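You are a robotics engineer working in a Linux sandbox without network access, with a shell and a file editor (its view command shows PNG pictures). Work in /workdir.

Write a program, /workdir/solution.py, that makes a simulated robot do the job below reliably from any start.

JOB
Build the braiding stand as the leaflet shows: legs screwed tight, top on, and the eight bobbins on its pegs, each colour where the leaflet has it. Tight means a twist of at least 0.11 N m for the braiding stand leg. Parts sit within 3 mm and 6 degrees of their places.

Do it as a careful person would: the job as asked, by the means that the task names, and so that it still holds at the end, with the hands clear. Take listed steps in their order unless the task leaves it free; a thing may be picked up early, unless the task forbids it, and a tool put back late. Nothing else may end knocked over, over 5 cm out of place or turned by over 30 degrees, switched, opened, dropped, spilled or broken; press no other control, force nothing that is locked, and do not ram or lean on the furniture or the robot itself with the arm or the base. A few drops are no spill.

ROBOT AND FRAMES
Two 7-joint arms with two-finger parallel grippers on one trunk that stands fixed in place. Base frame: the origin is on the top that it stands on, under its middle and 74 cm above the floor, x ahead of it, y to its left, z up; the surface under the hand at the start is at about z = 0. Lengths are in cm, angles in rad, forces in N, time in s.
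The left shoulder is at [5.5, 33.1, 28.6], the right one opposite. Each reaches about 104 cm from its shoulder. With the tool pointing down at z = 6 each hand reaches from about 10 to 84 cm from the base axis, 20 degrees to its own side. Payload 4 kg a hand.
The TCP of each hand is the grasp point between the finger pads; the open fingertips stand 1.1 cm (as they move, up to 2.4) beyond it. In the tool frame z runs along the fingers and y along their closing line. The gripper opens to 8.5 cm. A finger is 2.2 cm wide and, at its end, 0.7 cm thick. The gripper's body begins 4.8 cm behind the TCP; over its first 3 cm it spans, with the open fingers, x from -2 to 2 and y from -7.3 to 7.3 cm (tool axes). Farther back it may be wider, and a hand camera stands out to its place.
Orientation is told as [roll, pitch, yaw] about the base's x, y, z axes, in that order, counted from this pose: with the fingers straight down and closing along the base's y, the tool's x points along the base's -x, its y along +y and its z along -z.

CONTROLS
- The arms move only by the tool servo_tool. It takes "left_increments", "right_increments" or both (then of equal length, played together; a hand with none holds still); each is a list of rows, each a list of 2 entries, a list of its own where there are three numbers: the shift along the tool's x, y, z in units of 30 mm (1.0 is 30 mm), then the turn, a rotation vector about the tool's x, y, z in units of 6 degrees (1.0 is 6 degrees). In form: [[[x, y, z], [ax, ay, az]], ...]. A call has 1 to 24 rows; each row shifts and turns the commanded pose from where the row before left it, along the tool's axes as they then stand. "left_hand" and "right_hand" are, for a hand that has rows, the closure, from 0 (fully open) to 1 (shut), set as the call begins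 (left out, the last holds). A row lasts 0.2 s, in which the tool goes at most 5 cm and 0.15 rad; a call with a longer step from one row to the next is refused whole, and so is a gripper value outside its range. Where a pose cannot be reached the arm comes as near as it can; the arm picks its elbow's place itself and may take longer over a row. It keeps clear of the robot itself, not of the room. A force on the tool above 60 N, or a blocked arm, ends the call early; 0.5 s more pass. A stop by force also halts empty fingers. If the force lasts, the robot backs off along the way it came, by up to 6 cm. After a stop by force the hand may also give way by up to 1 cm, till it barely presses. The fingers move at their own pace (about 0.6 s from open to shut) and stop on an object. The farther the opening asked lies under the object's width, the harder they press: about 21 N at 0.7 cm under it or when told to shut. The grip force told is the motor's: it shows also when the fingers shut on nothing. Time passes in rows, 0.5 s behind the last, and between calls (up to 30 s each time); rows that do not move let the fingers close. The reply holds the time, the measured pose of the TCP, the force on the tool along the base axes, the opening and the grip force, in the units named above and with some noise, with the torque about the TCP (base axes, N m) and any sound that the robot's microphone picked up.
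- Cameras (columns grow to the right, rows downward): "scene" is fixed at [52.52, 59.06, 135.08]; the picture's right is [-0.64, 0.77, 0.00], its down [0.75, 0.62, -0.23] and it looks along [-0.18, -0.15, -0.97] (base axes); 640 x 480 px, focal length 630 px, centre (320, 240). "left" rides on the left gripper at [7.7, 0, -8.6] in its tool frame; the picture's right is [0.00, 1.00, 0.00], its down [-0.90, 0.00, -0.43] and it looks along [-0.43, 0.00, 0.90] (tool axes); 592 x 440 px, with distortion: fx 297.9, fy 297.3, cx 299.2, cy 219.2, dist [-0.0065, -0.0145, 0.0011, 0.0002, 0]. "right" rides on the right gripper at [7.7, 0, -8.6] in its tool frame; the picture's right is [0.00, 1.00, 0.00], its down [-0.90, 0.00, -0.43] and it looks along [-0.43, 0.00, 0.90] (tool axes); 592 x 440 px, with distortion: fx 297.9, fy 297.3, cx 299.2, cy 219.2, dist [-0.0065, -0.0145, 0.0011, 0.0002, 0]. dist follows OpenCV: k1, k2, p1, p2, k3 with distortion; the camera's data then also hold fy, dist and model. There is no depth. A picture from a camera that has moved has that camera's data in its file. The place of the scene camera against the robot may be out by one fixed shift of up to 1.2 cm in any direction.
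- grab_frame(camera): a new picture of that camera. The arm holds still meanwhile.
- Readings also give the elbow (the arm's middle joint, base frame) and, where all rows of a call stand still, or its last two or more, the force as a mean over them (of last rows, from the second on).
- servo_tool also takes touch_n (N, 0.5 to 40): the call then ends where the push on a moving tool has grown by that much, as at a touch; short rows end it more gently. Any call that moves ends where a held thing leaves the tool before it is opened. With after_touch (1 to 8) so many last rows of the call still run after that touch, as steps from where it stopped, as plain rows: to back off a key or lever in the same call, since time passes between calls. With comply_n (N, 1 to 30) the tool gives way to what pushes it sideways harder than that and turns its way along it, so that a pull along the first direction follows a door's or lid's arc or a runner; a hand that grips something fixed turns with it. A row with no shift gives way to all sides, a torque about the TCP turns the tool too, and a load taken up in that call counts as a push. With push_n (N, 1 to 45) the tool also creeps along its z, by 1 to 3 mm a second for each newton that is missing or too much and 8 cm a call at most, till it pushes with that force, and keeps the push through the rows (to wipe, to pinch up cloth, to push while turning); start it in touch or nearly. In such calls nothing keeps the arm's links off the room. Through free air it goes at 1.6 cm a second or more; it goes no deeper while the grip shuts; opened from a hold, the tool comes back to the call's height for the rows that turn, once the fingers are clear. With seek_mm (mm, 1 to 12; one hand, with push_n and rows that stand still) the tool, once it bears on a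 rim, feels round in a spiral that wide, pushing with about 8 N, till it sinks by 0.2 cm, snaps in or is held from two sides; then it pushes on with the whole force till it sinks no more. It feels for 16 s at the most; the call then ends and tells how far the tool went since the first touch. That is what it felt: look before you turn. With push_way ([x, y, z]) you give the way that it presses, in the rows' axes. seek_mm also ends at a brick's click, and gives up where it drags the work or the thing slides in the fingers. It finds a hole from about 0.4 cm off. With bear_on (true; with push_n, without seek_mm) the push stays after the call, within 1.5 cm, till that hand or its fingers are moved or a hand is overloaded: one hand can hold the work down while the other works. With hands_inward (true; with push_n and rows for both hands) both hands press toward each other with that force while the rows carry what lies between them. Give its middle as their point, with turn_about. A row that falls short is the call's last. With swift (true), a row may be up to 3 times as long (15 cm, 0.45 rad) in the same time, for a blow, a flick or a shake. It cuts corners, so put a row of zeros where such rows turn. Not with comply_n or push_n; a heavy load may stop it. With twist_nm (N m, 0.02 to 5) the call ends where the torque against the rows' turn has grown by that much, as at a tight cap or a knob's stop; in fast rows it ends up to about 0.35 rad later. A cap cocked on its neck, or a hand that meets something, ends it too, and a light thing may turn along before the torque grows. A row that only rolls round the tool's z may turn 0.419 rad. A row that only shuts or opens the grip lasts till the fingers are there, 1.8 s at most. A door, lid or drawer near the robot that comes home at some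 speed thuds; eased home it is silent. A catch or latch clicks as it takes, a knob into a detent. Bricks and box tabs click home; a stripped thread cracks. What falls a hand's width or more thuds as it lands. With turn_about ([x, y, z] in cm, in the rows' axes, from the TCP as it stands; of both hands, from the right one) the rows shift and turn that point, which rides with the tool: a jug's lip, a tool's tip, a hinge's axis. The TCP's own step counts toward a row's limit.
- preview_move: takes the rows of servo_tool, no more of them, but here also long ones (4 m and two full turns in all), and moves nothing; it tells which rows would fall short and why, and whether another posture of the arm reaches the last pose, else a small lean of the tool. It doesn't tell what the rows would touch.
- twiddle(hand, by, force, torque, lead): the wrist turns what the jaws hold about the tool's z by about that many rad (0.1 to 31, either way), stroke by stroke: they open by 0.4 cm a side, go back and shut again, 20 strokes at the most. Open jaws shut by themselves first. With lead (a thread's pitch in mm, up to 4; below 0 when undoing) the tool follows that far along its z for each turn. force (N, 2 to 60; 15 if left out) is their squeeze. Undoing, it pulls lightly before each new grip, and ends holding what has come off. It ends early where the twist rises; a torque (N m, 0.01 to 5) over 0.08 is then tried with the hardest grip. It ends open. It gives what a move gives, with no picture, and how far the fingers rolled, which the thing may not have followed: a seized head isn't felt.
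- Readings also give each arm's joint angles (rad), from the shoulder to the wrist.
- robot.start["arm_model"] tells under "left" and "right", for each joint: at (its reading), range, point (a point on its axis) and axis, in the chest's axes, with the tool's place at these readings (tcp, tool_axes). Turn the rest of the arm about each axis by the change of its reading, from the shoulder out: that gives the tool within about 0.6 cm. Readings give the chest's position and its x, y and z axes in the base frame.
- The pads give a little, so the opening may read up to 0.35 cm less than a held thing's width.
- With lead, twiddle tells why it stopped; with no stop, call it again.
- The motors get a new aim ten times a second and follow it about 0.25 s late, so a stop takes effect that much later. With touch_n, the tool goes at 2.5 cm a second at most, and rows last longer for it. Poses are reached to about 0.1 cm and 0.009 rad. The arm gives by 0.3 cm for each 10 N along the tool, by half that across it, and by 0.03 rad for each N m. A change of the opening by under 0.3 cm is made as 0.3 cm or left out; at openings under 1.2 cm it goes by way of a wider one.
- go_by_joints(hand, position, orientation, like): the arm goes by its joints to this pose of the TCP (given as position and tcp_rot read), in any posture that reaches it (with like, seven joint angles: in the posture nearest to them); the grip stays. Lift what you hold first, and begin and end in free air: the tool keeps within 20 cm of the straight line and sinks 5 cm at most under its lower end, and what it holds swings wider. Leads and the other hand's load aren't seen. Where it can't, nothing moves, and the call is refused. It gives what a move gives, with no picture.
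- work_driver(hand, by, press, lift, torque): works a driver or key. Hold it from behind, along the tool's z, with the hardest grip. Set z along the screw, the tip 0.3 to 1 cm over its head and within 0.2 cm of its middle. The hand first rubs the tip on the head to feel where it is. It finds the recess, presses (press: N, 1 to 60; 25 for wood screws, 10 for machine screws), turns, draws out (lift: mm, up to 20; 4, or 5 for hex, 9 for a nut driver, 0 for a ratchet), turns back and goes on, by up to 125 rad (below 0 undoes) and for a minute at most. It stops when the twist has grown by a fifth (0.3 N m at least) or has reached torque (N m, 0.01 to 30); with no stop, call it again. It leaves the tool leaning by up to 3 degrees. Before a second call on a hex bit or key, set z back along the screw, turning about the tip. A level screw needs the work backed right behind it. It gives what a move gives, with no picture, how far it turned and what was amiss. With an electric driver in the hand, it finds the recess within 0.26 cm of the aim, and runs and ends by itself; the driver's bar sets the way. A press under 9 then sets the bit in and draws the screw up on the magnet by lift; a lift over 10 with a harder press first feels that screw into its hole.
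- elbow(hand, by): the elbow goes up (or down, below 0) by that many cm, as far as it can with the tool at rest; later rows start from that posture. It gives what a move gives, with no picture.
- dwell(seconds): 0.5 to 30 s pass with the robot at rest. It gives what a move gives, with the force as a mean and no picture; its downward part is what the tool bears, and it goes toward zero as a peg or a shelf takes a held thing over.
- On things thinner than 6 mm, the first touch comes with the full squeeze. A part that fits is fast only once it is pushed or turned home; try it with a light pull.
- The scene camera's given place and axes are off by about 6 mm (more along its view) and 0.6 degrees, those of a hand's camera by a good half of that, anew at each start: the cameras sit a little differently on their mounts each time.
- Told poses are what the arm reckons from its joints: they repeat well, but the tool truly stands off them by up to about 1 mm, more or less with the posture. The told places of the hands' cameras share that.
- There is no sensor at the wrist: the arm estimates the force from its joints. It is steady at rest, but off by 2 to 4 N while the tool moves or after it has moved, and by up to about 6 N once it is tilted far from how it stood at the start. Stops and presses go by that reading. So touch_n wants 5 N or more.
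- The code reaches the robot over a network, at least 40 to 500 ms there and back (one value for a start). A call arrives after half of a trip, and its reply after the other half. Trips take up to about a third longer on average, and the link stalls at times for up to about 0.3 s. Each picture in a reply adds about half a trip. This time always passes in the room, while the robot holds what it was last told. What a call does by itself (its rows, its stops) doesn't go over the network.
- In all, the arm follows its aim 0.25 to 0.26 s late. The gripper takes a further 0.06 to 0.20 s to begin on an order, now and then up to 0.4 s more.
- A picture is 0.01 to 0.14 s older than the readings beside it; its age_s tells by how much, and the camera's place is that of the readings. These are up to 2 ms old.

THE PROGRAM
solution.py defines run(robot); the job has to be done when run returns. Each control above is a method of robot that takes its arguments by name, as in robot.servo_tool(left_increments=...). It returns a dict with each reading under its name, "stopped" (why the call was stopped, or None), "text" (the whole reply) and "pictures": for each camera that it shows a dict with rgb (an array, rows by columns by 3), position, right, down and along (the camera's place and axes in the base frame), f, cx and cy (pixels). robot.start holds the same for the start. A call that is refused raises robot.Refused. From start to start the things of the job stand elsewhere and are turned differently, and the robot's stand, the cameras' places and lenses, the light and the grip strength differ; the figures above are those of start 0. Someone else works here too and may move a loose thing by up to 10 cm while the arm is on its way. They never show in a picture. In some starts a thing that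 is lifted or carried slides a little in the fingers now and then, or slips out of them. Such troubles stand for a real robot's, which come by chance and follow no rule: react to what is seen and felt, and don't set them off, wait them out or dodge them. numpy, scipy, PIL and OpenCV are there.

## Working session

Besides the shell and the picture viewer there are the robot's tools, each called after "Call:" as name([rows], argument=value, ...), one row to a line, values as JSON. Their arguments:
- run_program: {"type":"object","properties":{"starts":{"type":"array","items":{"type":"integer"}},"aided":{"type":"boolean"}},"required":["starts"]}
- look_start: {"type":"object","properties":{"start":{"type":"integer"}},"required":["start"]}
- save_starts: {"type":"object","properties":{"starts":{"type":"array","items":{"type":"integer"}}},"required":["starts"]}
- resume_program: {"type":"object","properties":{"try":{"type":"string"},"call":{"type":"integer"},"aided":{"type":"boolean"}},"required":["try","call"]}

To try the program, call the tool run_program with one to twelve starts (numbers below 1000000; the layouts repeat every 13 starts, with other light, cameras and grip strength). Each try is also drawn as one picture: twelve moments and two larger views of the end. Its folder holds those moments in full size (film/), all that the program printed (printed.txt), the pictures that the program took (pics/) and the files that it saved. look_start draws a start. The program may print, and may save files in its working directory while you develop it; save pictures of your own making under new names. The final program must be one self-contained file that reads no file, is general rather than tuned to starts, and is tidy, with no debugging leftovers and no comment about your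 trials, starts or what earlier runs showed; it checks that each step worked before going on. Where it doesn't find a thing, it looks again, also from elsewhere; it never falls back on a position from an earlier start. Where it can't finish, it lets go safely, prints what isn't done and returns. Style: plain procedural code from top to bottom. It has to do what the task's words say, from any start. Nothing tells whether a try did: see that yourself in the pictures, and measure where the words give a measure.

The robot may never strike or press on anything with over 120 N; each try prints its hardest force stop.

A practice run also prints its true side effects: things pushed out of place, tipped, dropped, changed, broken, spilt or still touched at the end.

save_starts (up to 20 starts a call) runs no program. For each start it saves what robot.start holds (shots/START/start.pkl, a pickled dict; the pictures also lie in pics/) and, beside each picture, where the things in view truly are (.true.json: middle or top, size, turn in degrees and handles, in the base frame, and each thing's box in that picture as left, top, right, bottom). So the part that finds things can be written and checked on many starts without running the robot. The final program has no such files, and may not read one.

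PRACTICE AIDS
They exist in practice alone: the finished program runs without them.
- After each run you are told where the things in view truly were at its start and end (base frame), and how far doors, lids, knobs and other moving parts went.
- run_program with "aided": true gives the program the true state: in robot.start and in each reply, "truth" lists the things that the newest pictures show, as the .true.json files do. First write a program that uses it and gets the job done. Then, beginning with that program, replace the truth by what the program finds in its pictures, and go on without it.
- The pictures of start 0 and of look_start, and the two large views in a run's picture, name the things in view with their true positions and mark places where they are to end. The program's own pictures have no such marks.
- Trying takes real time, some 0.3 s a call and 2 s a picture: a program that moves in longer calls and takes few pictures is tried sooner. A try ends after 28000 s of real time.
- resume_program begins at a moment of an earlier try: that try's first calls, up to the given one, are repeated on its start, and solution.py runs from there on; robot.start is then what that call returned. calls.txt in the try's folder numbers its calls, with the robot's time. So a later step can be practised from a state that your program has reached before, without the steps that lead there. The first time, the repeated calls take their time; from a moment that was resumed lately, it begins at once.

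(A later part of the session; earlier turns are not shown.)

```bash
cd /workdir && cat src/e_find.py
```

```text
# ---------------------------------------------------------------- finding

def share(views, colour, points, posts):
    """How often the views show this colour at these points, and how often they show the points at all."""
    hits, sight = 0, 0
    for view in views:
        pixels = project(view, points)
        seen = sample(view.open, pixels) * ~hidden(points, view.place, posts)
        hits, sight = hits + seen * sample(view.colours[colour], pixels), sight + seen
    return hits / (sight + 1e-6), sight


def tint(views, thing, places, axes, posts):
    """The share of a thing's core that shows its colour, for each of these poses."""
    shown, sight = share(views, thing.colour, places[:, None] + thing.part.core @ axes.transpose(0, 2, 1), posts)
    return ((shown * sight).sum(1) + 1) / (sight.sum(1) + 2)


def band(image, inner, outer):
    """The mean of a map of the table over a ring round each place."""
    steps = np.arange(-int(outer / CELL), int(outer / CELL) + 1) * CELL
    kernel = (np.hypot(steps, steps[:, None]) >= inner) & (np.hypot(steps, steps[:, None]) <= outer)
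    return cv2.filter2D(image.astype(np.float32), -1, kernel / kernel.sum(), borderType=cv2.BORDER_CONSTANT)


def peaks(score, least, apart, count):
    """The table's best places by this score, the best first."""
    score, places = score.copy(), []
    while len(places) < count and score.max() > least:
        places.append(TABLE[np.unravel_index(score.argmax(), score.shape)].copy())
        score[np.linalg.norm(TABLE - places[-1], axis=2) < apart] = least
    return places


def bare(posts):
    """A map of where none of the posts stands on the table."""
    return np.all([np.hypot(TABLE[..., 0] - x, TABLE[..., 1] - y) > radius for x, y, radius, _, _ in posts], axis=0)


def best_views(views, point, posts):
    """The three views that show a place best."""
    def worth(view):
        return share([view], "wood", patch(point, 3, 1), posts)[1].mean() / np.linalg.norm(view.place - point)

    return sorted(views, key=worth)[-3:]


def spin(views, shape, place, axes, turns, posts):
    """The axes, turned about their own z by at most `turns`, that fit the views best."""
    options = axes @ turn(np.arange(-turns, turns + 0.01, 0.035)[:, None] * UP)
    return options[match(views, shape, np.tile(place, (len(options), 1)), options, posts, 1.5).argmax()]


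def foot_shape(job):
    """The foot with all that is on it."""
    shape = [(0, 0, FOOT_R, 0.1, FOOT_H - 0.1)]
    shape += [(x, y, radius, FOOT_H, FOOT_H) for k, (x, y, _) in enumerate(LEG.seats) for radius in (0.45, 0.79)
              if ("leg", k) not in job.built]
    shape += [(x, y, PEG_R, z, PEG_TOP - 0.15) for k, (x, y, z) in enumerate(BOBBIN.seats)
              if ("bobbin", k) not in job.built]
    shape += [post + [x, y, 0, z, z] for part in (LEG, BOBBIN, TOP) for k, (x, y, z) in enumerate(part.seats)
              for post in part.shape[:4] if (part.name, k) in job.built]
    return np.array(shape)


def fit_foot(job, views, foot, turns, reach, least):
    """The foot near this pose, or None if less than the share `least` of its edges shows."""
    shape, doubt = foot_shape(job), 0.0 if job.mount.any() else 1.0
    posts = [*obstacles(supposing(job, foot=None)), *(posts_of(load(job)) if job.held else [])]
    rim = fit(job, views, shape[:1], foot.place, UPRIGHT, (1, 1, doubt, 0, 0, 0),
              [*posts, *obstacles(supposing(job, foot=foot))[4:]], (reach, reach / 2))
    axes = spin(views, shape[1:], rim.place, foot.axes, turns, posts)
    foot = fit(job, views, shape, rim.place, axes, (0.5, 0.5, doubt, 0, 0, 0.05), posts, (5, 3, 2))
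    print("foot", round(foot.found, 2), round(foot.sight), round(rim.found, 2), foot.place.round(2), round(np.degrees(bearing_of(foot.axes[:, 0])), 1))  # dev
    return supposing(foot, place=foot.place * [1, 1, 0]) if foot.found > least and foot.sight > 60 else None


def find_foot(job, views):
    """Search the whole table for the foot."""
    wood = share(views, "wood", TABLE + FOOT_H * UP, obstacles(job)[:3])[0]
    axes = job.foot.axes if job.foot else UPRIGHT
    for place in peaks(band(wood, 0, FOOT_R - 0.5) - band(wood, FOOT_R + 0.6, FOOT_R + 2), 0.25, 2, 4):
        foot = fit_foot(job, views, SimpleNamespace(place=place, axes=axes), np.pi / 4, 14, 0.42)
        if foot:
            return foot
    return None


def calibrate(job, views):
    """Work out how the camera truly sits on the hand from views of the foot from several sides."""
    job.foot = fit(job, views, foot_shape(job), job.foot.place, job.foot.axes, (1, 1, 0, 0, 0, 0.1),
                   obstacles(supposing(job, foot=None)), (14, 10, 6, 4, 3, 2, 2), with_mount=True)
    print("calibrate", round(job.foot.found, 2), job.mount.round(3))  # dev
    if job.foot.found < 0.45:
        job.mount = np.zeros(6)
        raise Trouble("the views of the foot do not agree")


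def resting_poses(part, middles, floors, leans, sides):
    """The poses in which a part rests on one of the floors, leaning by these angles (degrees) to so many sides."""
    axes = turn([np.radians(lean) * heading(2 * np.pi * k / sides) for lean in leans for k in range(sides if lean else 1)])
    rise = abs(axes[:, 2, 2]).clip(0, 1)
    heights = np.array(floors)[:, None] + (part.high - part.low) / 2 * rise + part.radius * np.sqrt(1 - rise ** 2)
    places = (middles * [1, 1, 0])[:, None, None] + heights[..., None] * UP - (part.low + part.high) / 2 * axes[:, :, 2]
    return places.reshape(-1, 3), np.broadcast_to(axes, (*places.shape, 3)).reshape(-1, 3, 3)


def fit_thing(job, views, thing, places, axes, posts, starts=1, blur=1.2):
    """The thing as it fits the views best, starting from the likeliest of these poses; `found` tells how well."""
    part, axes = thing.part, np.broadcast_to(axes, (len(places), 3, 3))
    tints = tint(views, thing, places, axes, posts)
    likely = np.argsort(-tints)[:2500]
    scores = match(views, part.shape, places[likely], axes[likely], posts, blur) + 0.3 * tints[likely]
    fits = []
    for _ in range(starts):
        best = likely[scores.argmax()]
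        seen = supposing(thing, place=places[best], axes=axes[best])
        spread = part.footing if stands(seen) else ANY_WAY
        if part is TOP:
            seen = fit(job, views, part.shape[:2], seen.place, seen.axes, spread, posts, (12, 6, 3))
            seen.axes = spin(views, part.shape[2:], seen.place, seen.axes, np.pi / 4, posts)
        seen = supposing(thing, **vars(fit(job, views, part.shape, seen.place, seen.axes, spread, posts, (3.3 * blur, 3, 2))))
        seen.found *= seen.sight > 30 and tint(views, seen, seen.place[None], seen.axes[None], posts)[0] > 0.35
        fits.append(seen)
        scores[axes[likely, :, 2] @ axes[best, :, 2] > 0.99] -= 1
    seen = max(fits, key=lambda seen: seen.found)
    print(part.name, thing.colour, [round(float(f.found), 2) for f in fits], round(seen.sight), middle(seen).round(2), seen.axes[:, 2].round(2))  # dev
    return seen


def lacking(job, part, colour):
    """How many such parts are neither built in nor known to lie about."""
    built = [k for name, k in job.built if name == part.name and (part is not BOBBIN or job.plan[k] == colour)]
    about = [thing for thing in loose(job, part) if thing.colour == colour]
    return (2 if part is BOBBIN else len(part.seats)) - len(built) - len(about)


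def book(job, thing):
    """Note a thing that was found: as built in if it sits on a seat of its own, else as loose."""
    part = thing.part
    off = np.linalg.norm(seats(job, part) - thing.place, axis=1)
    seat = int(off.argmin())
    near = off[seat] < part.within + (THREAD if part is LEG else 0)
    if near and stands(thing) and (part is not BOBBIN or job.plan[seat] == thing.colour):
        job.built.add((part.name, seat))
    else:
        job.loose.append(thing)


def book_best(job, things, least):
    """Note the best of these fits, as many as are lacking, but no two in one place."""
    taken = []
    for thing in sorted(things, key=lambda thing: -thing.found):
        apart = all(np.linalg.norm(middle(thing) - middle(other)) > 2 for other in taken)
        if thing.found > least and apart and lacking(job, thing.part, thing.colour):
            taken.append(thing)
            book(job, thing)


def find_top(job, views):
    """Look for the top: flat or leaning on the table, or else on the legs."""
    top, posts = SimpleNamespace(part=TOP, colour="wood"), obstacles(job)
    wood = share(views, "wood", TABLE + 2.5 * UP, posts[:3])[0] * bare(posts)
    score = band(wood, 2.8, TOP.radius - 0.5) - band(wood, TOP.radius + 0.6, TOP.radius + 2) - band(wood, 0, 1) / 2
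    for centre, floors in [(centre, [0]) for centre in peaks(score, 0.15, 4, 3)] + [(job.foot.place, [SEAT, SEAT + TENON])]:
        if lacking(job, TOP, "wood"):
            poses = resting_poses(TOP, patch(centre, 3.5, 0.7), floors, (0, 9, 18, 27), 10)
            seen_best = best_views(views, centre + floors[0] * UP, posts)
            book_best(job, [fit_thing(job, seen_best, top, *poses, posts, 3, 2.5)], 0.45)


def find_standing_legs(job, views):
    """Look for legs that stand in the rack or in the foot."""
    leg, posts = SimpleNamespace(part=LEG, colour="wood"), obstacles(job)
    wood, sight = share(views, "wood", TABLE[::2, ::2, None] + np.arange(7, 20, 3)[:, None] * UP, posts[:3])
    solid = ((wood * sight).sum(2) > 0.85 * sight.sum(2)) & (sight.sum(2) > 3.5)
    solid = (cv2.resize(solid.astype(np.uint8), TABLE.shape[1::-1]) > 0) & bare(posts[:4])
    score = np.zeros(solid.shape)
    if solid.any():
        score[solid] = match(views, LEG.shape, TABLE[solid] + RACK_SHOULDER * UP, UPRIGHT, posts, 1.5)
    guesses = [place + RACK_SHOULDER * UP for place in peaks(score, 0.1, 2.5, 8)]
    guesses += [seat + THREAD * UP for k, seat in enumerate(seats(job, LEG)) if job.rack and ("leg", k) not in job.built]
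    for _ in range(lacking(job, LEG, "wood")):
        legs = [fit_thing(job, views, leg, patch(guess, 0.4, 0.12), UPRIGHT, obstacles(job)) for guess in guesses]
        best = max(legs, key=lambda leg: leg.found * min(leg.sight, 100), default=None)
        if best is None or best.found < 0.38:
            break
        book(job, best)
        guesses = [leg.place for leg in legs if np.linalg.norm(leg.place - best.place) > 3 and leg.found > 0.25]


def find_fallen_leg(job, views):
    """Look for a leg that lies on the table, or with one end on something."""
    leg, posts = SimpleNamespace(part=LEG, colour="wood"), obstacles(job)
    wood = share(views, "wood", TABLE + 1.6 * UP, posts)[0] * bare(posts + [0, 0, 0.5, 0, 0])
    places = peaks(band(wood, 0, 0.8), 0.55, 1.4, 70)
    if places:
        middles = np.vstack([patch(place, 0.8, 0.55) for place in places])
        poses = resting_poses(LEG, middles, [0], (76, 83, 90, 97, 104), 72)
        book_best(job, [fit_thing(job, views, leg, *poses, posts, 4, 2.5)], 0.42)


def find_bobbins(job, views, colour):
    """Look for bobbins that stand or lie on the tray, the table or the foot."""
    bobbin, posts = SimpleNamespace(part=BOBBIN, colour=colour), obstacles(job)
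    pegged = [(*seats(job, BOBBIN)[k, :2], 2.5, 0, 0) for name, k in job.built if name == "bobbin"]
    score = band(share(views, colour, TABLE + 2.8 * UP, posts)[0] * bare([*posts[:3], *pegged]), 0, 1.8)
    fits = []
    for centre in peaks(score, 0.15, 3.2, 4):
        if sum(seen.found > 0.5 for seen in fits) < lacking(job, BOBBIN, colour):
            poses = resting_poses(BOBBIN, patch(centre, 1.6, 0.3), (TRAY_FLOOR / 2, FOOT_H - 0.1), (0, 90), 24)
            fits.append(fit_thing(job, best_views(views, centre + 2 * UP, posts), bobbin, *poses, posts, 2, 1.6))
    book_best(job, fits, 0.38)


def take_stock(job, views):
    """Find all that is still needed in these views; give the name of what is missing, or None."""
    groups = [views] if job.mount.any() else [[view] for view in views]
    foot = next(filter(None, (find_foot(job, group) for group in groups)), None)
    if foot is None:
        return "foot"
    job.foot = foot
    if job.held:
        return None
    if not job.mount.any():
        calibrate(job, views)
    job.loose = []
    if lacking(job, LEG, "wood"):
        find_standing_legs(job, views)
    racked = [leg.place for leg in loose(job, LEG)]
    if len(racked) == 4 or not job.rack:
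        job.rack = racked
    find_top(job, views)
    for colour in INKS:
        find_bobbins(job, views, colour)
    if lacking(job, LEG, "wood"):
        find_fallen_leg(job, views)
    kinds = [(LEG, "wood"), *((BOBBIN, colour) for colour in INKS), (TOP, "wood")]
    print("stock", sorted(job.built), [(t.part.name[0] + t.colour[0], middle(t).round(1).tolist(), round(float(t.axes[2, 2]), 2)) for t in job.loose])  # dev
    return next((part.name for part, colour in kinds if lacking(job, part, colour)), None)


def fit_load(job, view):
    """Measure how the held part lies in the fingers; tell whether it is there."""
    thing = load(job)
    shape, places = thing.part.shape, thing.place + np.arange(-2, 0.5, 0.1)[:, None] * UP
    start = places[match([view], shape, places, thing.axes, [], 1.5).argmax()]
    seen = fit(job, [view], shape, start, thing.axes, thing.part.play, [], (10, 6, 3, 2))
    print("load", round(seen.found, 2), round(seen.sight), (seen.place - thing.place).round(2), np.degrees(seen.axes[:2, 2]).round(1))  # dev
    if seen.found > 0.35:
        job.held = in_hand(job, supposing(thing, place=seen.place, axes=seen.axes))
    return seen.found > 0.35


def read_plan(view):
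    """The colour of each peg, from the leaflet's round picture of the stand from above; None if it is not plain."""
    printed = cv2.morphologyEx(view.colours["wood"].astype(np.uint8), cv2.MORPH_OPEN, np.ones((3, 3)))
    contours = cv2.findContours(printed, cv2.RETR_EXTERNAL, cv2.CHAIN_APPROX_NONE)[0]
    for rim in [cv2.convexHull(contour)[:, 0] for contour in contours if len(contour) > 130]:
        if len(rim) < 12:
            continue
        centre, sizes, angle = cv2.fitEllipse(rim)
        squeeze = turn(np.radians(angle) * UP)[:2, :2] * np.array(sizes) / 2
        if np.linalg.norm(np.linalg.solve(squeeze, (rim - centre).T), axis=0).std() > 0.03 or min(sizes) < 0.6 * max(sizes):
            continue
        right = np.linalg.solve(squeeze, view.axes[1, :2])
        angles = np.arctan2(right[1], right[0]) + np.pi / 2 - (np.arange(120).reshape(8, 15, 1) + 0.5) * np.pi / 60
        tones = sample(view.tone, centre + (np.linspace(0.66, 0.9, 8)[:, None] * heading(angles)[..., :2]) @ squeeze.T).reshape(8, -1, 3)
        tints = (tones - np.median(tones, axis=(0, 1))).mean(1)
        tints -= tints.mean(1, keepdims=True)
        likeness = tints @ np.array(list(INKS.values())).T / np.linalg.norm(tints, axis=1, keepdims=True)
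        plan = [list(INKS)[k] for k in likeness.argmax(1)]
        if likeness.max(1).min() > 0.7 and all(plan.count(name) == 2 for name in INKS):
            return plan
    return None
```

```bash
cd /workdir && cat src/f_steps.py
```

```text
# ---------------------------------------------------------------- getting ready

def outward(job, place):
    return np.arctan2(place[1] - job.shoulder[1], place[0] - job.shoulder[0])


def supposing(job, **changes):
    return SimpleNamespace(**{**vars(job), **changes})


def park_right_hand(job):
    place, axes = tool_pose(job, "right")
    for goal in ([*place[:2], max(place[2], 36)], [35, -30, 42]):
        if not glide(job, np.array(goal, float), axes, step=4, hand="right"):
            raise Trouble("the right hand cannot get out of the way")


def read_leaflet(job):
    for stance in READING_STANCES:
        travel(job, np.array(stance))
        job.plan = read_plan(look(job))
        if job.plan:
            return
    raise Trouble("the leaflet cannot be read")


def take_stock(job, views):
    """Find all that is still needed in these views; give the name of what is missing, or None."""
    for some in [views] if job.mount.any() else [[view] for view in views]:
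        foot = find_disc(job, some, foot_shape(job), 0, 0.0 if job.foot is None else job.foot[2])
        if foot is not None:
            break
    else:
        return "foot"
    job.foot = foot
    if not job.mount.any():
        calibrate(job, views)
    job.top = None if job.topped else find_disc(job, views, TOP.shape, TOP_BORE + 0.8, 0.0)
    find_legs(job, views)
    if len(job.legs) == 4 or any(min(np.linalg.norm(leg - job.rack, axis=1)) > 1 for leg in job.legs if job.rack):
        job.rack = list(job.legs)
    find_bobbins(job, views)
    print("stock", job.foot.round(2), job.top, np.round(job.legs, 1).tolist(), [(b.colour, b.at.round(1).tolist()) for b in job.bobbins])  # dev
    if len(job.legs) + len(job.screwed) < 4:
        return "leg"
    if len(job.bobbins) + len(job.pegged) < 8:
        return "bobbin"
    return "top" if job.top is None and not job.topped else None


def survey(job):
    """Look over the table from above, from more places if something is missing."""
    views = []
    set_opening(job, FULL_OPENING)
    for degrees, reach, height in LOOKOUTS:
        bearing = np.radians(degrees)
        travel(job, np.array([*(job.shoulder + reach * heading(bearing))[:2], height, bearing, 0]))
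        views.append(look(job))
        if len(views) in (4, 6, 8):
            missing = take_stock(job, views)
            if missing is None:
                return views
    raise Trouble("cannot find a " + missing)


def get_bearings(job):
    """Find all parts, then put the camera right with close views of the foot."""
    views = survey(job)
    for side, tilt, back in ((-1.2, 0.0, 14), (0, 0.35, 15), (1.2, 0.0, 14)):
        stance = stance_at([*job.foot[:2], FOOT_H], outward(job, job.foot) + side, tilt, (-3, 0, back))
        if joints_for(job, stance, False)[1][0] > 0 and clearance(stance, hand_and_load(job), obstacles(job))[0] > 1:
            travel(job, stance)
            views.append(look(job))
    calibrate(job, views)


def make_room(job):
    """Draw the foot a little away from the arm if the hand could not get at its rear pegs."""
    def worth(move):
        then = supposing(job, foot=job.foot + move[0] * heading(job.foot[2] + move[1]), legs=[], screwed={0, 1, 2, 3})
        room = min(peg_stances(then, peg, BOBBIN_TILTS[1:5])[1].max(initial=-5) for peg in (3, 4))
        others = [(job.top[:2], TOP_R + 0.5)] + [(bobbin.at[:2], 5.0) for bobbin in job.bobbins]
        nudge = max(min(FOOT_R + size, np.linalg.norm(at - job.foot[:2])) - np.linalg.norm(at - then.foot[:2]) for at, size in others)
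        return min(room, 0.6) - 0.03 * move[0] - 0.2 * max(nudge, 0)

    length, side = max([(0, 0)] + [(length, side) for length in (2, 3.5) for side in (np.pi / 8, -np.pi / 8)], key=worth)
    print("pull", length, side)  # dev
    if not length:
        return
    way = heading(job.foot[2] + side)
    stance = np.array([*(job.foot + PEG_CIRCLE * way)[:2], PEG_TOP + 0.7, job.foot[2] + side, 0])
    set_opening(job, 3)
    travel(job, raised(stance, 4))
    see_foot(job)
    stance[:2] = job.foot[:2] + PEG_CIRCLE * way[:2]
    reach(job, stance)
    set_opening(job, 0)
    shift(job, length * way, step=0.6, rest=1)
    set_opening(job, 3)
    shift(job, 6 * UP, step=2.5)
    job.foot = job.foot + (length - 0.4) * way
    see_foot(job, 0.2)


# ---------------------------------------------------------------- picking and placing

def see_foot(job, turns=0.07):
    view = look(job)
    if job.held and not fit_load(job, view):
        raise Trouble(f"the {job.held.part.name} is not in the fingers as it was")
    if not fit_foot(job, view, turns):
        raise Trouble("the foot is not where it was")
    return view


def reach(job, stance):
    """Go the last, short way to a grip."""
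    if not glide(job, *pose_of(stance), step=1.3):
        raise Trouble("something is in the way of the fingers")
    settle(job, *pose_of(stance), within=0.08)


def holding(job):
    return job.held is not None and abs(job.reading["left_opening"] - job.held.part.width) < 0.35


def grip(job, part, place, axes, lift):
    """Shut the fingers on the part that lies at this pose, and lift it."""
    set_opening(job, part.width - 0.8)
    tool, tool_axes = tool_pose(job)
    job.held = SimpleNamespace(part=part, place=tool_axes.T @ (place - tool), axes=tool_axes.T @ axes, home=(tool, tool_axes))
    job.held.place[1] *= part is TOP
    if not (holding(job) and shift(job, lift * UP) and holding(job)):
        raise Trouble(f"the {part.name} did not come up with the hand")


def release(job, opening, lift):
    job.held = None
    set_opening(job, opening)
    shift(job, lift * UP, step=1.3)


def line_up(job, spot):
    """Measure foot and load anew, and bring the load upright to this spot in the foot's frame."""
    see_foot(job)
    part, (_, tool_axes), (_, axes) = job.held.part, tool_pose(job), load_pose(job)
    fix = np.cross(axes[:, 2], UP) * (0.5 if part is BOBBIN else 1)
    if part is TOP:
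        fix = fix + wrap(job.foot[2] - np.arctan2(axes[1, 0], axes[0, 0]), np.pi / 2) * UP
    end = job.held.place + part.end * job.held.axes[:, 2]
    goal, tool_axes = [*job.foot[:2], 0] + turn(job.foot[2] * UP) @ spot, turn(fix) @ tool_axes
    settle(job, goal - tool_axes @ end, tool_axes, [end], within=0.04)


def insert(job, spot, mouth, depth, enough, force):
    """Lower the load's end through a `mouth` at that height, by `depth`; `enough` of that shows that it is in."""
    line_up(job, [*spot, mouth + 0.7])
    for miss in range(6):
        line_up(job, [*(spot + 0.12 * (miss > 1) * heading(1.7 * miss)[:2]), mouth + 0.5])
        shift(job, -(depth + 0.7) * UP, step=0.4, touch_n=force)
        if not holding(job):
            raise Trouble(f"the {job.held.part.name} slipped out")
        sunk = mouth - load_pose(job)[0][2] - job.held.part.end
        print("sunk", round(sunk, 2), "of", depth, job.reading["left_contact_force"], bool(job.reading["stopped"]))  # dev
        if sunk > enough:
            return
        shift(job, (sunk + 0.8) * UP, step=0.6)
    raise Trouble(f"the {job.held.part.name} does not go in")


# ---------------------------------------------------------------- the legs

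def pick_leg(job):
    options = []
    for leg in job.legs:
        others = [other for other in job.legs if other is not leg]
        stances, room = rate_stances(job, [*leg, LEG_GRIP], np.radians([0, 5, 10, 15, 20]), (0, 0, 0), 4.4, 7,
                                     obstacles(supposing(job, legs=others)), False)
        if len(stances):
            scores = room.clip(max=1) - 0.2 * abs(joints_for(job, stances, False)[0][:, 6]) - 1.5 * stances[:, 4] + 0.03 * leg[0]
            options.append((scores.max(), stances[scores.argmax()], others))
    if not options:
        raise Trouble("no leg is in reach")
    _, stance, others = max(options, key=lambda option: option[0])
    set_opening(job, 4.4)
    shift(job, max(30 - tool_pose(job)[0][2], 0) * UP, step=4)
    go_by_joints(job, raised(stance, 11.5), False)
    glide(job, *pose_of(raised(stance, 7.5)))
    leg = fit_leg(job, [look(job)], stance, 0.8, obstacles(supposing(job, legs=others)))
    print("leg", round(leg.found, 2), (leg.place[:2] - stance[:2]).round(2), stance.round(2))  # dev
    if leg.found < 0.36:
        raise Trouble("the leg is not where it was")
    stance[:2] = (leg.place + (LEG_GRIP - RACK_SHOULDER) * leg.axes[:, 2])[:2]
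    reach(job, stance)
    job.legs = others
    grip(job, LEG, np.array([*stance[:2], RACK_SHOULDER]), np.eye(3), 7)


def start_leg(job, hole):
    """Set the held leg into its insert and turn it in far enough to stand."""
    place, side = ring(job.foot, LEG_CIRCLE, 4)[hole], outward(job, job.foot)
    axis = job.held.axes[:, 2]
    travel(job, stance_at([*place, SEAT + 5], outward(job, place) + 0.5, np.arctan2(-axis[0], -axis[2]), job.held.place))
    insert(job, ring(np.zeros(3), LEG_CIRCLE, 4)[hole], FOOT_H, STUD - THREAD, 0.4, 6)
    (tool, axes), (place, _) = tool_pose(job), load_pose(job)
    glide(job, place + turn(-UP) @ (tool - place) - 0.03 * UP, turn(-UP) @ axes)
    job.held = None
    job.screwed.add(hole)
    set_opening(job, 3.4)


def tighten_leg(job, hole):
    place = ring(job.foot, LEG_CIRCLE, 4)[hole]
    stance = np.array([*place, SEAT - 1.1, outward(job, place), 0])
    if np.linalg.norm(tool_pose(job)[0] - stance[:3]) > 3:
        set_opening(job, 3.4)
        travel(job, raised(stance, 7))
    reach(job, stance)
    for _ in range(4):
        job.reading = job.robot.twiddle(hand="left", by=22, torque=0.15, force=25, lead=10 * PITCH)
        print("twiddle", job.reading["text"].split("\n")[-3:], job.reading["left_position"])  # dev
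        if job.reading["stopped"]:
            break
    tight = "torque asked for" in str(job.reading["stopped"])
    shift(job, 7 * UP, step=2.5)
    view = see_foot(job, 0.35)
    place = np.array([*ring(job.foot, LEG_CIRCLE, 4)[hole], SEAT + THREAD / 2])
    leg = fit(job, [view], LEG.shape, place, np.eye(3), (0.02, 0.02, 0.5, 0, 0, 0), in_front(job, place, LEG_R), (8, 4, 2))
    print("seat", round(leg.found, 2), (leg.place - place + THREAD / 2 * UP).round(2))  # dev
    if leg.found < 0.3:
        job.screwed.discard(hole)
        raise Trouble("the leg does not stand in its insert")
    if not tight or leg.place[2] > SEAT + 0.25:
        raise Trouble("the leg is not tight yet")


def mount_leg(job, hole):
    if hole not in job.screwed:
        if job.held is None:
            pick_leg(job)
        start_leg(job, hole)
    tighten_leg(job, hole)


# ---------------------------------------------------------------- the bobbins

def peg_stances(job, peg, tilts):
    """The stances that hold a bobbin on this peg, reaching in between the legs, and their room."""
    point = [*ring(job.foot, PEG_CIRCLE, 8)[peg], FOOT_H + BOBBIN_GRIP]
    return rate_stances(job, point, tilts, PINCH, 4.2, 4, obstacles(job), True)


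def merits(job, stances, room, side):
    joints, slack = joints_for(job, stances, True)
    return np.interp(room, [-5, 0.2, 0.5, 0.9], [-50, -1, 0, 0.5]) + slack.clip(max=0.3) + 0.2 * (joints[:, 4] * side > 0), joints


def wrist_side(job):
    return job.flipped * job.reading["left_joint angles"][4]


def plan_bobbin(job, bobbin, peg, side):
    """The best stance to take this bobbin for this peg, and its score."""
    ends, end_room = peg_stances(job, peg, BOBBIN_TILTS)
    rest = supposing(job, bobbins=[other for other in job.bobbins if other is not bobbin])
    starts, start_room = rate_stances(job, bobbin.at - (BOBBIN_H - BOBBIN_GRIP) * UP, BOBBIN_TILTS, PINCH, 4.8, 4, obstacles(rest), True)
    if not len(ends) or not len(starts):
        return -200, None
    (end_merit, end_joints), (start_merit, start_joints) = merits(job, ends, end_room, side), merits(job, starts, start_room, 0)
    scores = (1.5 * end_merit - 0.3 * abs(ends[:, 4] + 0.75))[:, None] + start_merit - 0.05 * abs(end_joints[:, None] - start_joints).sum(2)
    scores -= 100 * (ends[:, 4, None] != starts[:, 4]) + 3 * (end_joints[:, 4, None] * start_joints[:, 4] < 0)
    return scores.max(), starts[scores.max(0).argmax()]


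def pick_bobbin(job, peg):
    pair = [bobbin for bobbin in job.bobbins if bobbin.colour == job.plan[peg]]
    later = [k for k in PEG_ORDER if job.plan[k] == job.plan[peg] and k != peg and k not in job.pegged]
    plans = [plan_bobbin(job, bobbin, peg, wrist_side(job)) for bobbin in pair]
    totals = [score + sum(plan_bobbin(job, other, k, 0)[0] for other in pair if other is not bobbin for k in later)
              for bobbin, (score, _) in zip(pair, plans)]
    bobbin, (score, stance) = pair[np.argmax(totals)], plans[np.argmax(totals)]
    print("plan", peg, bobbin.colour, round(score, 2), stance)  # dev
    if score < -10:
        raise Trouble("the hand cannot get at the bobbin")
    set_opening(job, 4.8)
    travel(job, raised(stance, 5), True)
    others = [other for other in job.bobbins if other is not bobbin]
    place = fit_bobbin(job, [look(job)], bobbin.colour, bobbin.at, 0.8, bobbin.at[2] - BOBBIN_H, obstacles(supposing(job, bobbins=others)))
    if place is None:
        raise Trouble("the bobbin is not where it was")
    reach(job, stance_at(place + BOBBIN_GRIP * UP, *stance[3:], PINCH))
    job.bobbins = others
    grip(job, BOBBIN, place, np.eye(3), 5)


def mount_bobbin(job, peg):
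    if job.held is None:
        pick_bobbin(job, peg)
    axis = job.held.axes[:, 2]
    stances, room = peg_stances(job, peg, [np.arctan2(-axis[0], -axis[2])])
    if not len(stances) or room.max() < -0.3:
        raise Trouble("the hand cannot get at the peg")
    merit, joints = merits(job, stances, room, wrist_side(job))
    best = (1.5 * merit - 0.05 * abs(joints - job.reading["left_joint angles"]).sum(1)).argmax()
    print("peg", peg, stances[best].round(2), room[best].round(2))  # dev
    travel(job, raised(stances[best], 4), True)
    insert(job, ring(np.zeros(3), PEG_CIRCLE, 8)[peg], PEG_TOP, PEG_TOP - FOOT_H, 1.2, 9)
    release(job, 4.2, 4.5)
    job.pegged.add(peg)
    view = see_foot(job)
    centre = ring(job.foot, PEG_CIRCLE, 8)[peg]
    place = fit_bobbin(job, [view], job.plan[peg], centre, 0.3, FOOT_H, in_front(job, centre, BOBBIN_R))
    if place is None or np.linalg.norm(place - [*centre, FOOT_H]) > 0.5:
        job.pegged.discard(peg)
        raise Trouble("the bobbin does not sit on its peg")


# ---------------------------------------------------------------- the top

def top_stances(pose, height):
    """The stances that hold the top at this pose by its wall, with one finger in the middle hole."""
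    return np.array([[*(pose[:2] + TOP_GRIP * heading(angle)[:2]), height + TOP_GRIP_Z, angle + side, 0]
                     for side in (-np.pi / 2, np.pi / 2) for angle in pose[2] + np.arange(4) * np.pi / 2])


def ease(job, stances):
    joints, slack = joints_for(job, stances, False)
    room = clearance(raised(stances, 0.3), hand_balls(7.2), obstacles(supposing(job, top=None)))
    return 5 * slack.clip(max=0.3) - 0.15 * abs(joints[:, 6]) + 3 * room.clip(max=0.3)


def pick_top(job):
    set_opening(job, 7.2)
    choice = ease(job, top_stances(job.top, 0)).argmax()
    travel(job, raised(top_stances(job.top, 0)[choice], 5))
    pose = fit_disc(job, [look(job)], TOP.shape, job.top, in_front(job, job.top, 1), 0.1, reach=14)
    if pose is None:
        raise Trouble("the top is not where it was")
    stance = top_stances(pose, 0)[choice]
    settle(job, *pose_of(raised(stance, 5)))
    reach(job, stance)
    job.top = None
    grip(job, TOP, np.array([*pose[:2], 0]), turn(pose[2] * UP), 4)


def mount_top(job, _):
    if job.held is None:
        pick_top(job)
    stances = top_stances(job.foot, SEAT + 3.8)
    stances = stances[np.linalg.norm((stances[:, :3] + axes_of(stances) @ job.held.place)[:, :2] - job.foot[:2], axis=1) < 3]
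    travel(job, stances[ease(job, stances).argmax()])
    insert(job, np.zeros(2), SEAT + TENON, TENON, 1.2, 12)
    release(job, 7.2, 8)
    job.topped = True
    view = see_foot(job)
    top = fit(job, [view], TOP.shape, np.array([*job.foot[:2], SEAT]), turn(job.foot[2] * UP), TOP.play, [], (12, 6, 3, 2))
    print("seated", round(top.found, 2), (top.place - [*job.foot[:2], SEAT]).round(2), np.degrees(top.axes[:2, 2]).round(1))  # dev
    if top.found < 0.42 or np.linalg.norm(top.place - [*job.foot[:2], SEAT]) > 0.35:
        job.topped = False
        raise Trouble("the top does not sit on the legs")


# ---------------------------------------------------------------- the job

def regroup(job):
    """After a step went wrong: get clear and see how things stand now."""
    if not holding(job):
        job.held = None
        set_opening(job, job.reading["left_opening"] + 1.2)
    shift(job, 3 * UP)
    if job.held is None:
        survey(job)


def run(robot):
    first_joint, second_joint = robot.start["arm_model"]["left"]["point"][:2]
    job = SimpleNamespace(
        robot=robot, reading=robot.start, shoulder=np.add(robot.start["chest position"], [*first_joint[:2], second_joint[2]]),
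        flipped=False, held=None, grey=None, mount=np.zeros(6), plan=None,
        foot=None, top=None, legs=[], rack=[], bobbins=[], screwed=set(), pegged=set(), topped=False)
    steps = [(mount_leg, hole) for hole in HOLE_ORDER] + [(mount_bobbin, peg) for peg in PEG_ORDER] + [(mount_top, None)]
    try:
        park_right_hand(job)
        get_bearings(job)
        read_leaflet(job)
        make_room(job)
        for step, place in steps:
            for tries_left in (4, 3, 2, 1, 0):
                try:
                    print("==", step.__name__, place, job.reading["t"], flush=True)  # dev
                    step(job, place)
                    break
                except (Trouble, robot.Refused) as trouble:
                    print("Trying again:", trouble)
                    if not tries_left:
                        raise
                    regroup(job)
        travel(job, np.array([*(job.shoulder[:2] + [22, 20]), 38, 0.7, 0]))
        print("The braiding stand is built.")
    except (Trouble, robot.Refused) as trouble:
        print("Not done:", trouble)
```

```bash
cd /workdir && cat dev/build.py dev/devrun.py dev/inject.py dev/data.py dev/layouts.py dev/frompics.py dev/show.py dev/ev.py dev/logrobot.py; ls dev runs | head -150
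```

```text
import glob,sys,re
code=''.join(open(f).read().rstrip('\n')+'\n\n\n' for f in sorted(glob.glob('/workdir/src/*.py'))).rstrip('\n')+'\n'
mode=sys.argv[1] if len(sys.argv)>1 else 'dev'
if mode=='final':
    code=''.join(l for l in code.splitlines(True) if not l.rstrip().endswith('# dev'))
else:
    code+='''

_run=run
def run(robot):
    import sys,traceback; sys.path.insert(0,'/workdir/dev')
    import devrun; devrun.go(globals(),robot,%r)
'''%(sys.argv[2:],)
open('/workdir/solution.py','w').write(code); compile(code,'solution.py','exec'); print(len(code.splitlines()),'lines')
import dis,builtins,ast,types
g={}; exec(compile(code,'s','exec'),g); used=set()
def walk(c):
    for i in dis.get_instructions(c):
        if i.opname in('LOAD_GLOBAL','LOAD_NAME'):
            used.add(i.argval)
            if i.argval not in g and not hasattr(builtins,i.argval) and i.argval!='__name__': print('UNDEFINED',i.argval,'in',c.co_name)
    for k in c.co_consts:
        if isinstance(k,types.CodeType): walk(k)
walk(compile(code,'s','exec')); print('unused:',[k for k in g if k not in used and not k.startswith('__') and k!='run'])
names=[n.name for n in ast.parse(code).body if isinstance(n,ast.FunctionDef)]; print('twice:',{n for n in names if names.count(n)>1}-{'run'})
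for f in ast.parse(code).body:
    if isinstance(f,ast.FunctionDef):
        loc={n.id for n in ast.walk(f) if isinstance(n,ast.Name) and isinstance(n.ctx,ast.Store)}|{a.arg for a in f.args.args}
        called={n.func.id for n in ast.walk(f) if isinstance(n,ast.Call) and isinstance(n.func,ast.Name)}
        if loc&called&set(names): print('SHADOW',f.name,loc&called&set(names))
import sys,traceback,time
from logrobot import LogRobot
def go(g,robot,args):
    real=sys.stdout; f=open('out.txt','w'); R=LogRobot(robot); R.max_calls=1100; R.max_wall=2700
    class W:
        bol=True
        def write(s,t):
            if s.bol and t.strip(): f.write('[%d] '%R.n)
            f.write(t); s.bol=t.endswith('\n'); f.flush()
            if t.startswith(('Trying','Not done','The braid')): s.echo=True
            if getattr(s,'echo',0): real.write(t); s.echo=not s.bol
        def flush(s): pass
    sys.stdout=W()
    try:
        if args:
            import inject; inject.install(g,R,args)
        g['_run'](R)
    except BaseException: traceback.print_exc(file=f); real.write(traceback.format_exc()[-600:])
    finally: f.write('END t=%s calls=%d wall=%.0f\n'%(R.last['t'],R.n,time.time()-R.t0)); f.flush(); sys.stdout=real
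import numpy as np
from types import SimpleNamespace as NS
def install(g,R,args):
    G=NS(**g); mode=args[0]
    rng=np.random.default_rng(int(abs(R.start['pictures']['left']['rgb'][::7,::7].astype(int).sum()))%100000)
    if mode=='gen':
        def gen(robot):
            fj,sj=robot.start["arm_model"]["left"]["point"][:2]
            job=NS(robot=robot,reading=robot.start,shoulder=np.add(robot.start["chest position"],[*fj[:2],sj[2]]),flipped=False,held=None,grey=None,mount=np.zeros(6),plan=['red','blue','blue','yellow','yellow','green','green','red'],
                   foot=None,top=None,legs=[],rack=[],bobbins=[],screwed=set(),pegged=set(),topped=False)
            G.park_right_hand(job); R.tag='first'; G.get_bearings(job); R.tag='x'
            for peg in rng.permutation([0,1,3,5])[:3]:
                try:
                    G.pick_bobbin(job,peg); s=G.stance_now(job); to=np.array([*job.foot[:2],0])+G.heading(1.2)*8-[*s[:2],0]
                    s[:3]+=to*rng.choice([0,0.1,rng.uniform(0.2,1)]); s[2]+=1.5; s[4]+=rng.uniform(0.7,1.2)
                    G.travel(job,s,True); job.held=None; G.set_opening(job,6); G.shift(job,3*G.UP)
                except G.Trouble as t: print('T',t); job.held=None; G.set_opening(job,6); G.shift(job,3*G.UP)
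            try:
                top=job.top.copy(); G.pick_top(job); G.shift(job,rng.uniform(2,12)*G.UP)
                tgt=job.foot[:2] if rng.random()<0.7 else np.mean(job.rack,0); d=tgt-top[:2]; n=np.linalg.norm(d)
                G.shift(job,np.array([*(d/n*(n-rng.uniform(14,18) if tgt is not None and n>23 else 3)),0])); job.held=None; G.set_opening(job,7.5); G.shift(job,8*G.UP)
            except G.Trouble as t: print('T',t); job.held=None; G.set_opening(job,7.5); G.shift(job,3*G.UP)
            try:
                G.pick_leg(job); s=G.stance_now(job); place=G.ring(job.foot,5.2,4)[1]
                goal=np.array([*place,25.5,G.outward(job,place)+0.5,s[4]])
                route=G.find_route(job,s,G.unwound(job,goal,False),G.hand_and_load(job))
                pts=np.vstack([np.linspace(a,b,int(G.distance(a,b))+2)[1:] for a,b in zip(route,route[1:])]); pts=pts[:int(rng.uniform(0.08,0.7)*len(pts))+1]
                G.follow(job,[s,*pts[::-3][::-1]]); job.held=None; G.set_opening(job,6); G.shift(job,6*G.UP)
            except G.Trouble as t: print('T',t); job.held=None; G.set_opening(job,6); G.shift(job,3*G.UP)
            G.set_opening(job,8.5); R.tag='after'
            for degrees,reach,height in G.LOOKOUTS:
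                b=np.radians(degrees); G.travel(job,np.array([*(job.shoulder+reach*G.heading(b))[:2],height,b,0])); G.look(job)
            robot.grab_frame(camera='scene')
        g['_run']=gen
import sys,glob; sys.path.insert(0,'/workdir/dev')
from logrobot import *; from cv import *
import re,os
def frames(run,pat='.'):
    for e in read(run if run.startswith('/') else '/workdir/runs/'+run):
        if e['name']=='grab_frame' and re.search(pat,e['tag'] or e['who'][1]): yield e
R13=['013_start%d'%s for s in range(200,212)]; R12=['012_start%d'%s for s in (100,101,102,103,106,108,109,110)]
def named(tr,n): return [t for t in tr if t['name'].endswith(n)]
def label(im,s): im=im.copy(); cv2.putText(im,s,(4,16),0,0.55,(255,255,0),1); return im
from layouts import load_src
from types import SimpleNamespace as NS
class Fake:
    def __init__(s): s.e=None
    def grab_frame(s,camera): return {'pictures':{camera:pic(s.e,camera)}}
def newjob():
    return NS(robot=Fake(),reading=None,shoulder=np.array([6,33,28.6]),flipped=False,load=[],foot=None,top=None,legs=[],rack=[],bobbins=[],pegged=set(),screwed=set(),topped=False,grey=None,held=None,mount=np.zeros(6))
def view_of(m,job,e):
    job.robot.e=e; job.reading=e['reading']; v=m.look(job); v.truth=e['reply'].get('truth'); v.tag=e['tag']; v.n=e['n']; v.reading=e['reading']; return v
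def overlay(m,v,shape,place,axes,posts=(),s=1,im=None,col=(0,255,255)):
    if im is None: im=cv2.resize(v.picture['rgb'],None,fx=s,fy=s,interpolation=cv2.INTER_CUBIC)
    _,px,_,c=m.outline(v,shape,place[None],axes[None],posts)
    for p in px[0][c[0]>0]: cv2.circle(im,tuple(int(x) for x in np.round(((p+0.5)*s-0.5)*8)),6,col,-1,cv2.LINE_AA,3)
    return im
def yawed(m,a): return m.turn([0,0,a])
import json, pickle, numpy as np
from types import SimpleNamespace as NS
def load_src():
    import glob, types, sys
    m=types.ModuleType('sol'); code=''.join(open(f).read() for f in sorted(glob.glob('/workdir/src/*.py')))
    open('/tmp/sol_cat.py','w').write(code)
    exec(compile(code,'/tmp/sol_cat.py','exec'),m.__dict__); return m
def rot(a): a=np.radians(a); return np.array([[np.cos(a),-np.sin(a)],[np.sin(a),np.cos(a)]])
def layout(s):
    th={}
    for c in ['scene','left','right']:
        for t in json.load(open(f'/workdir/shots/{s%13}/pics/000_{c}.true.json'))['things']: th[(t['name'],tuple(t['centre']))]=t
    g=lambda n:[t for t in th.values() if t['name']==n]
    f=g('braiding stand foot')[0]; tp=g('braiding stand top')[0]; tr=g('bobbin tray')[0]
    legs=[np.array(t['centre'][:2]) for t in g('braiding stand leg')]
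    if len(legs)<4:
        r=g('stand leg rack')[0]; legs=[np.array(r['centre'][:2])+rot(r['yaw'])@[a,b] for a in(-3.2,3.2) for b in(-3.2,3.2)]
    cols=[('yellow',-9.9,-3.3),('red',-3.3,-3.3),('red',3.3,-3.3),('blue',9.9,-3.3),('green',-9.9,3.3),('blue',-3.3,3.3),('yellow',3.3,3.3),('green',9.9,3.3)]
    bob=[NS(colour=c,at=np.array([*(np.array(tr['centre'][:2])+rot(tr['yaw']-90)@[a,b]),3.8])) for c,a,b in cols]
    return NS(shoulder=np.array([6,33,28.6]),foot=np.array([*f['centre'][:2],np.radians(f['yaw']-90)]),top=np.array([*tp['centre'][:2],np.radians(tp['yaw']-90)]),
              legs=legs,rack=list(legs),bobbins=bob,pegged=set(),screwed=set(),topped=False)
import sys,json,glob; sys.path.insert(0,'/workdir/dev')
from data import *
from scipy.spatial.transform import Rotation
CAM=np.array([[0,1,0],[-0.902,0,-0.431],[-0.431,0,0.902]]).T
class P:
    def grab_frame(s,camera): return {'pictures':{camera:s.p}}
def pview(m,job,run,n,opening=8.5):
    f='/workdir/runs/%s/pics/%03d_left'%(run,n); p=json.load(open(f+'.json')); p['rgb']=np.array(Image.open(f+'.png').convert('RGB'))
    for k in ('position','right','down','along','dist'): p[k]=np.array(p[k],float)
    ax=np.array([p['right'],p['down'],p['along']]).T@CAM.T; ax=Rotation.from_matrix(ax).as_matrix()
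    job.robot=P(); job.robot.p=p
    job.reading={'left_position':p['position']-ax@[7.7,0,-8.6],'left_tcp_rot':Rotation.from_matrix(ax@m.DOWN_POSE).as_euler('xyz'),'left_opening':opening}
    return m.look(job)
import sys; sys.path.insert(0,'/workdir/dev')
from logrobot import *; from cv import *
import re
L=read('/workdir/runs/'+sys.argv[1]); pat=sys.argv[2]; cols=int(sys.argv[3]) if len(sys.argv)>3 else 3; sc=float(sys.argv[4]) if len(sys.argv)>4 else 1
ims=[]
for e in L:
    if e['name']=='grab_frame' and (re.search(pat,e['tag'] or ' '.join(e['who'])) or re.fullmatch(pat,str(e['n']))):
        im=pic(e,e['kw']['camera'])['rgb'].copy(); im=cv2.resize(im,None,fx=sc,fy=sc,interpolation=cv2.INTER_AREA); cv2.putText(im,'%d %s'%(e['n'],e['tag'] or e['who'][1]),(4,16),0,0.55,(255,255,0),1); ims.append(im)
tile(ims[:24],cols,'/workdir/v/a.png'); print(len(ims))
import sys; sys.path.insert(0,'/workdir/dev')
from logrobot import *
def ev(run,a,b,names=('leg','bobbin','top')):
    for e in read('/workdir/runs/'+run):
        if not a<=e['n']<=b: continue
        r=e['reply']
        if 't' in r: print(e['n'],e['who'][1:3],len(e['kw'].get('left_increments',[])),r['t'],r['left_position'],'o',r['left_opening'],r['left_gripper_force'],'F',r['left_contact_force'],[x[:90] for x in extra(r)])
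        elif 'truth' in r:
            p=np.array(e['reading']['left_position']); c=[t for t in r['truth'] if t['name'].endswith(names)]
            c.sort(key=lambda t:np.linalg.norm(np.array(t['centre'][:2])-p[:2])); print(e['n'],'PIC',e['tag'],[(t['centre'],t['tilt'],t['yaw'],t['foot_top_z']) for t in c[:1]])
if __name__=='__main__':
    for s in sys.argv[1:]:
        run,a,b=s.split(':'); print('---',run); ev(run,int(a),int(b))
import pickle, numpy as np, cv2, time, sys
class LogRobot:
    max_calls=700; max_wall=1700
    def __init__(s,robot,first=0):
        s.first=first
        s.r=robot; s.start=robot.start; s.Refused=robot.Refused; s.n=first; s.f=open('log.pk','wb'); s.last=robot.start; s.truth=robot.start.get('truth'); s.t0=time.time(); s.tag=''
        s.dump('start',{},robot.start)
    def dump(s,name,kw,r):
        d=dict(r)
        if d.get('pictures'):
            d['pictures']={k:dict(v,rgb=cv2.imencode('.png',v['rgb'])[1]) for k,v in d['pictures'].items()}
        fr=sys._getframe(2); who=[]
        while fr and len(who)<6: who.append(fr.f_code.co_name); fr=fr.f_back
        pickle.dump(dict(n=s.n,name=name,kw=kw,reply=d,who=who,tag=s.tag,wall=time.time()-s.t0),s.f); s.f.flush()
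    def __getattr__(s,name):
        fn=getattr(s.r,name)
        def call(**kw):
            if s.n>s.first+s.max_calls or time.time()-s.t0>s.max_wall: print('WATCHDOG'); raise SystemExit('watchdog')
            r=fn(**kw); s.n+=1
            if 'truth' in r and r.get('pictures'): s.truth=r['truth']
            if 't' in r: s.last=r
            s.dump(name,kw,r); return r
        return call
def extra(r): return [l for l in r['text'].split('\n') if l and not l.startswith(('left_','right_','chest','t:','left joints','right joints'))]
def read(path):
    out=[]; last=None
    with open(path if path.endswith('.pk') else path+'/log.pk','rb') as f:
        while True:
            try: e=pickle.load(f)
            except Exception: break
            if 't' in e['reply']: last=e['reply']
            e['reading']=last; out.append(e)
    return out
def pic(e,cam='left'):
    p=e['reply']['pictures'][cam]; return dict(p,rgb=cv2.imdecode(p['rgb'],1))
dev:
README_needed
__pycache__
build.py
cv.py
data.py
devrun.py
drv1.py
ev.py
ex.py
final_v1.py
frompics.py
inject.py
kin.py
layouts.py
logrobot.py
reach.py
show.py
src_v1
t409.py
t_cal.py
t_dim.py
t_legs.py
t_plan.py
t_survey.py
t_track.py
x1.py
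x2.py

runs:
002_start7
003_start0
004_start0
005_start0
006_start0
007_start0
008_start0
009_start0
010_start0
011_start1
011_start3
012_start100
012_start101
012_start102
012_start103
012_start106
012_start108
012_start109
012_start110
013_start200
013_start201
013_start202
013_start203
013_start204
013_start205
013_start206
013_start207
013_start208
013_start209
013_start210
013_start211
014_start300
014_start301
014_start302
014_start303
014_start304
014_start305
014_start306
014_start307
014_start308
014_start309
014_start310
014_start311
015_start300
015_start310
016_start400
016_start401
016_start402
016_start403
016_start404
016_start405
016_start406
016_start407
016_start408
016_start409
016_start410
016_start411
017_start411
018_start411
019_start500
019_start501
019_start502
019_start503
019_start504
019_start505
019_start506
019_start507
019_start508
019_start509
019_start510
019_start511
```

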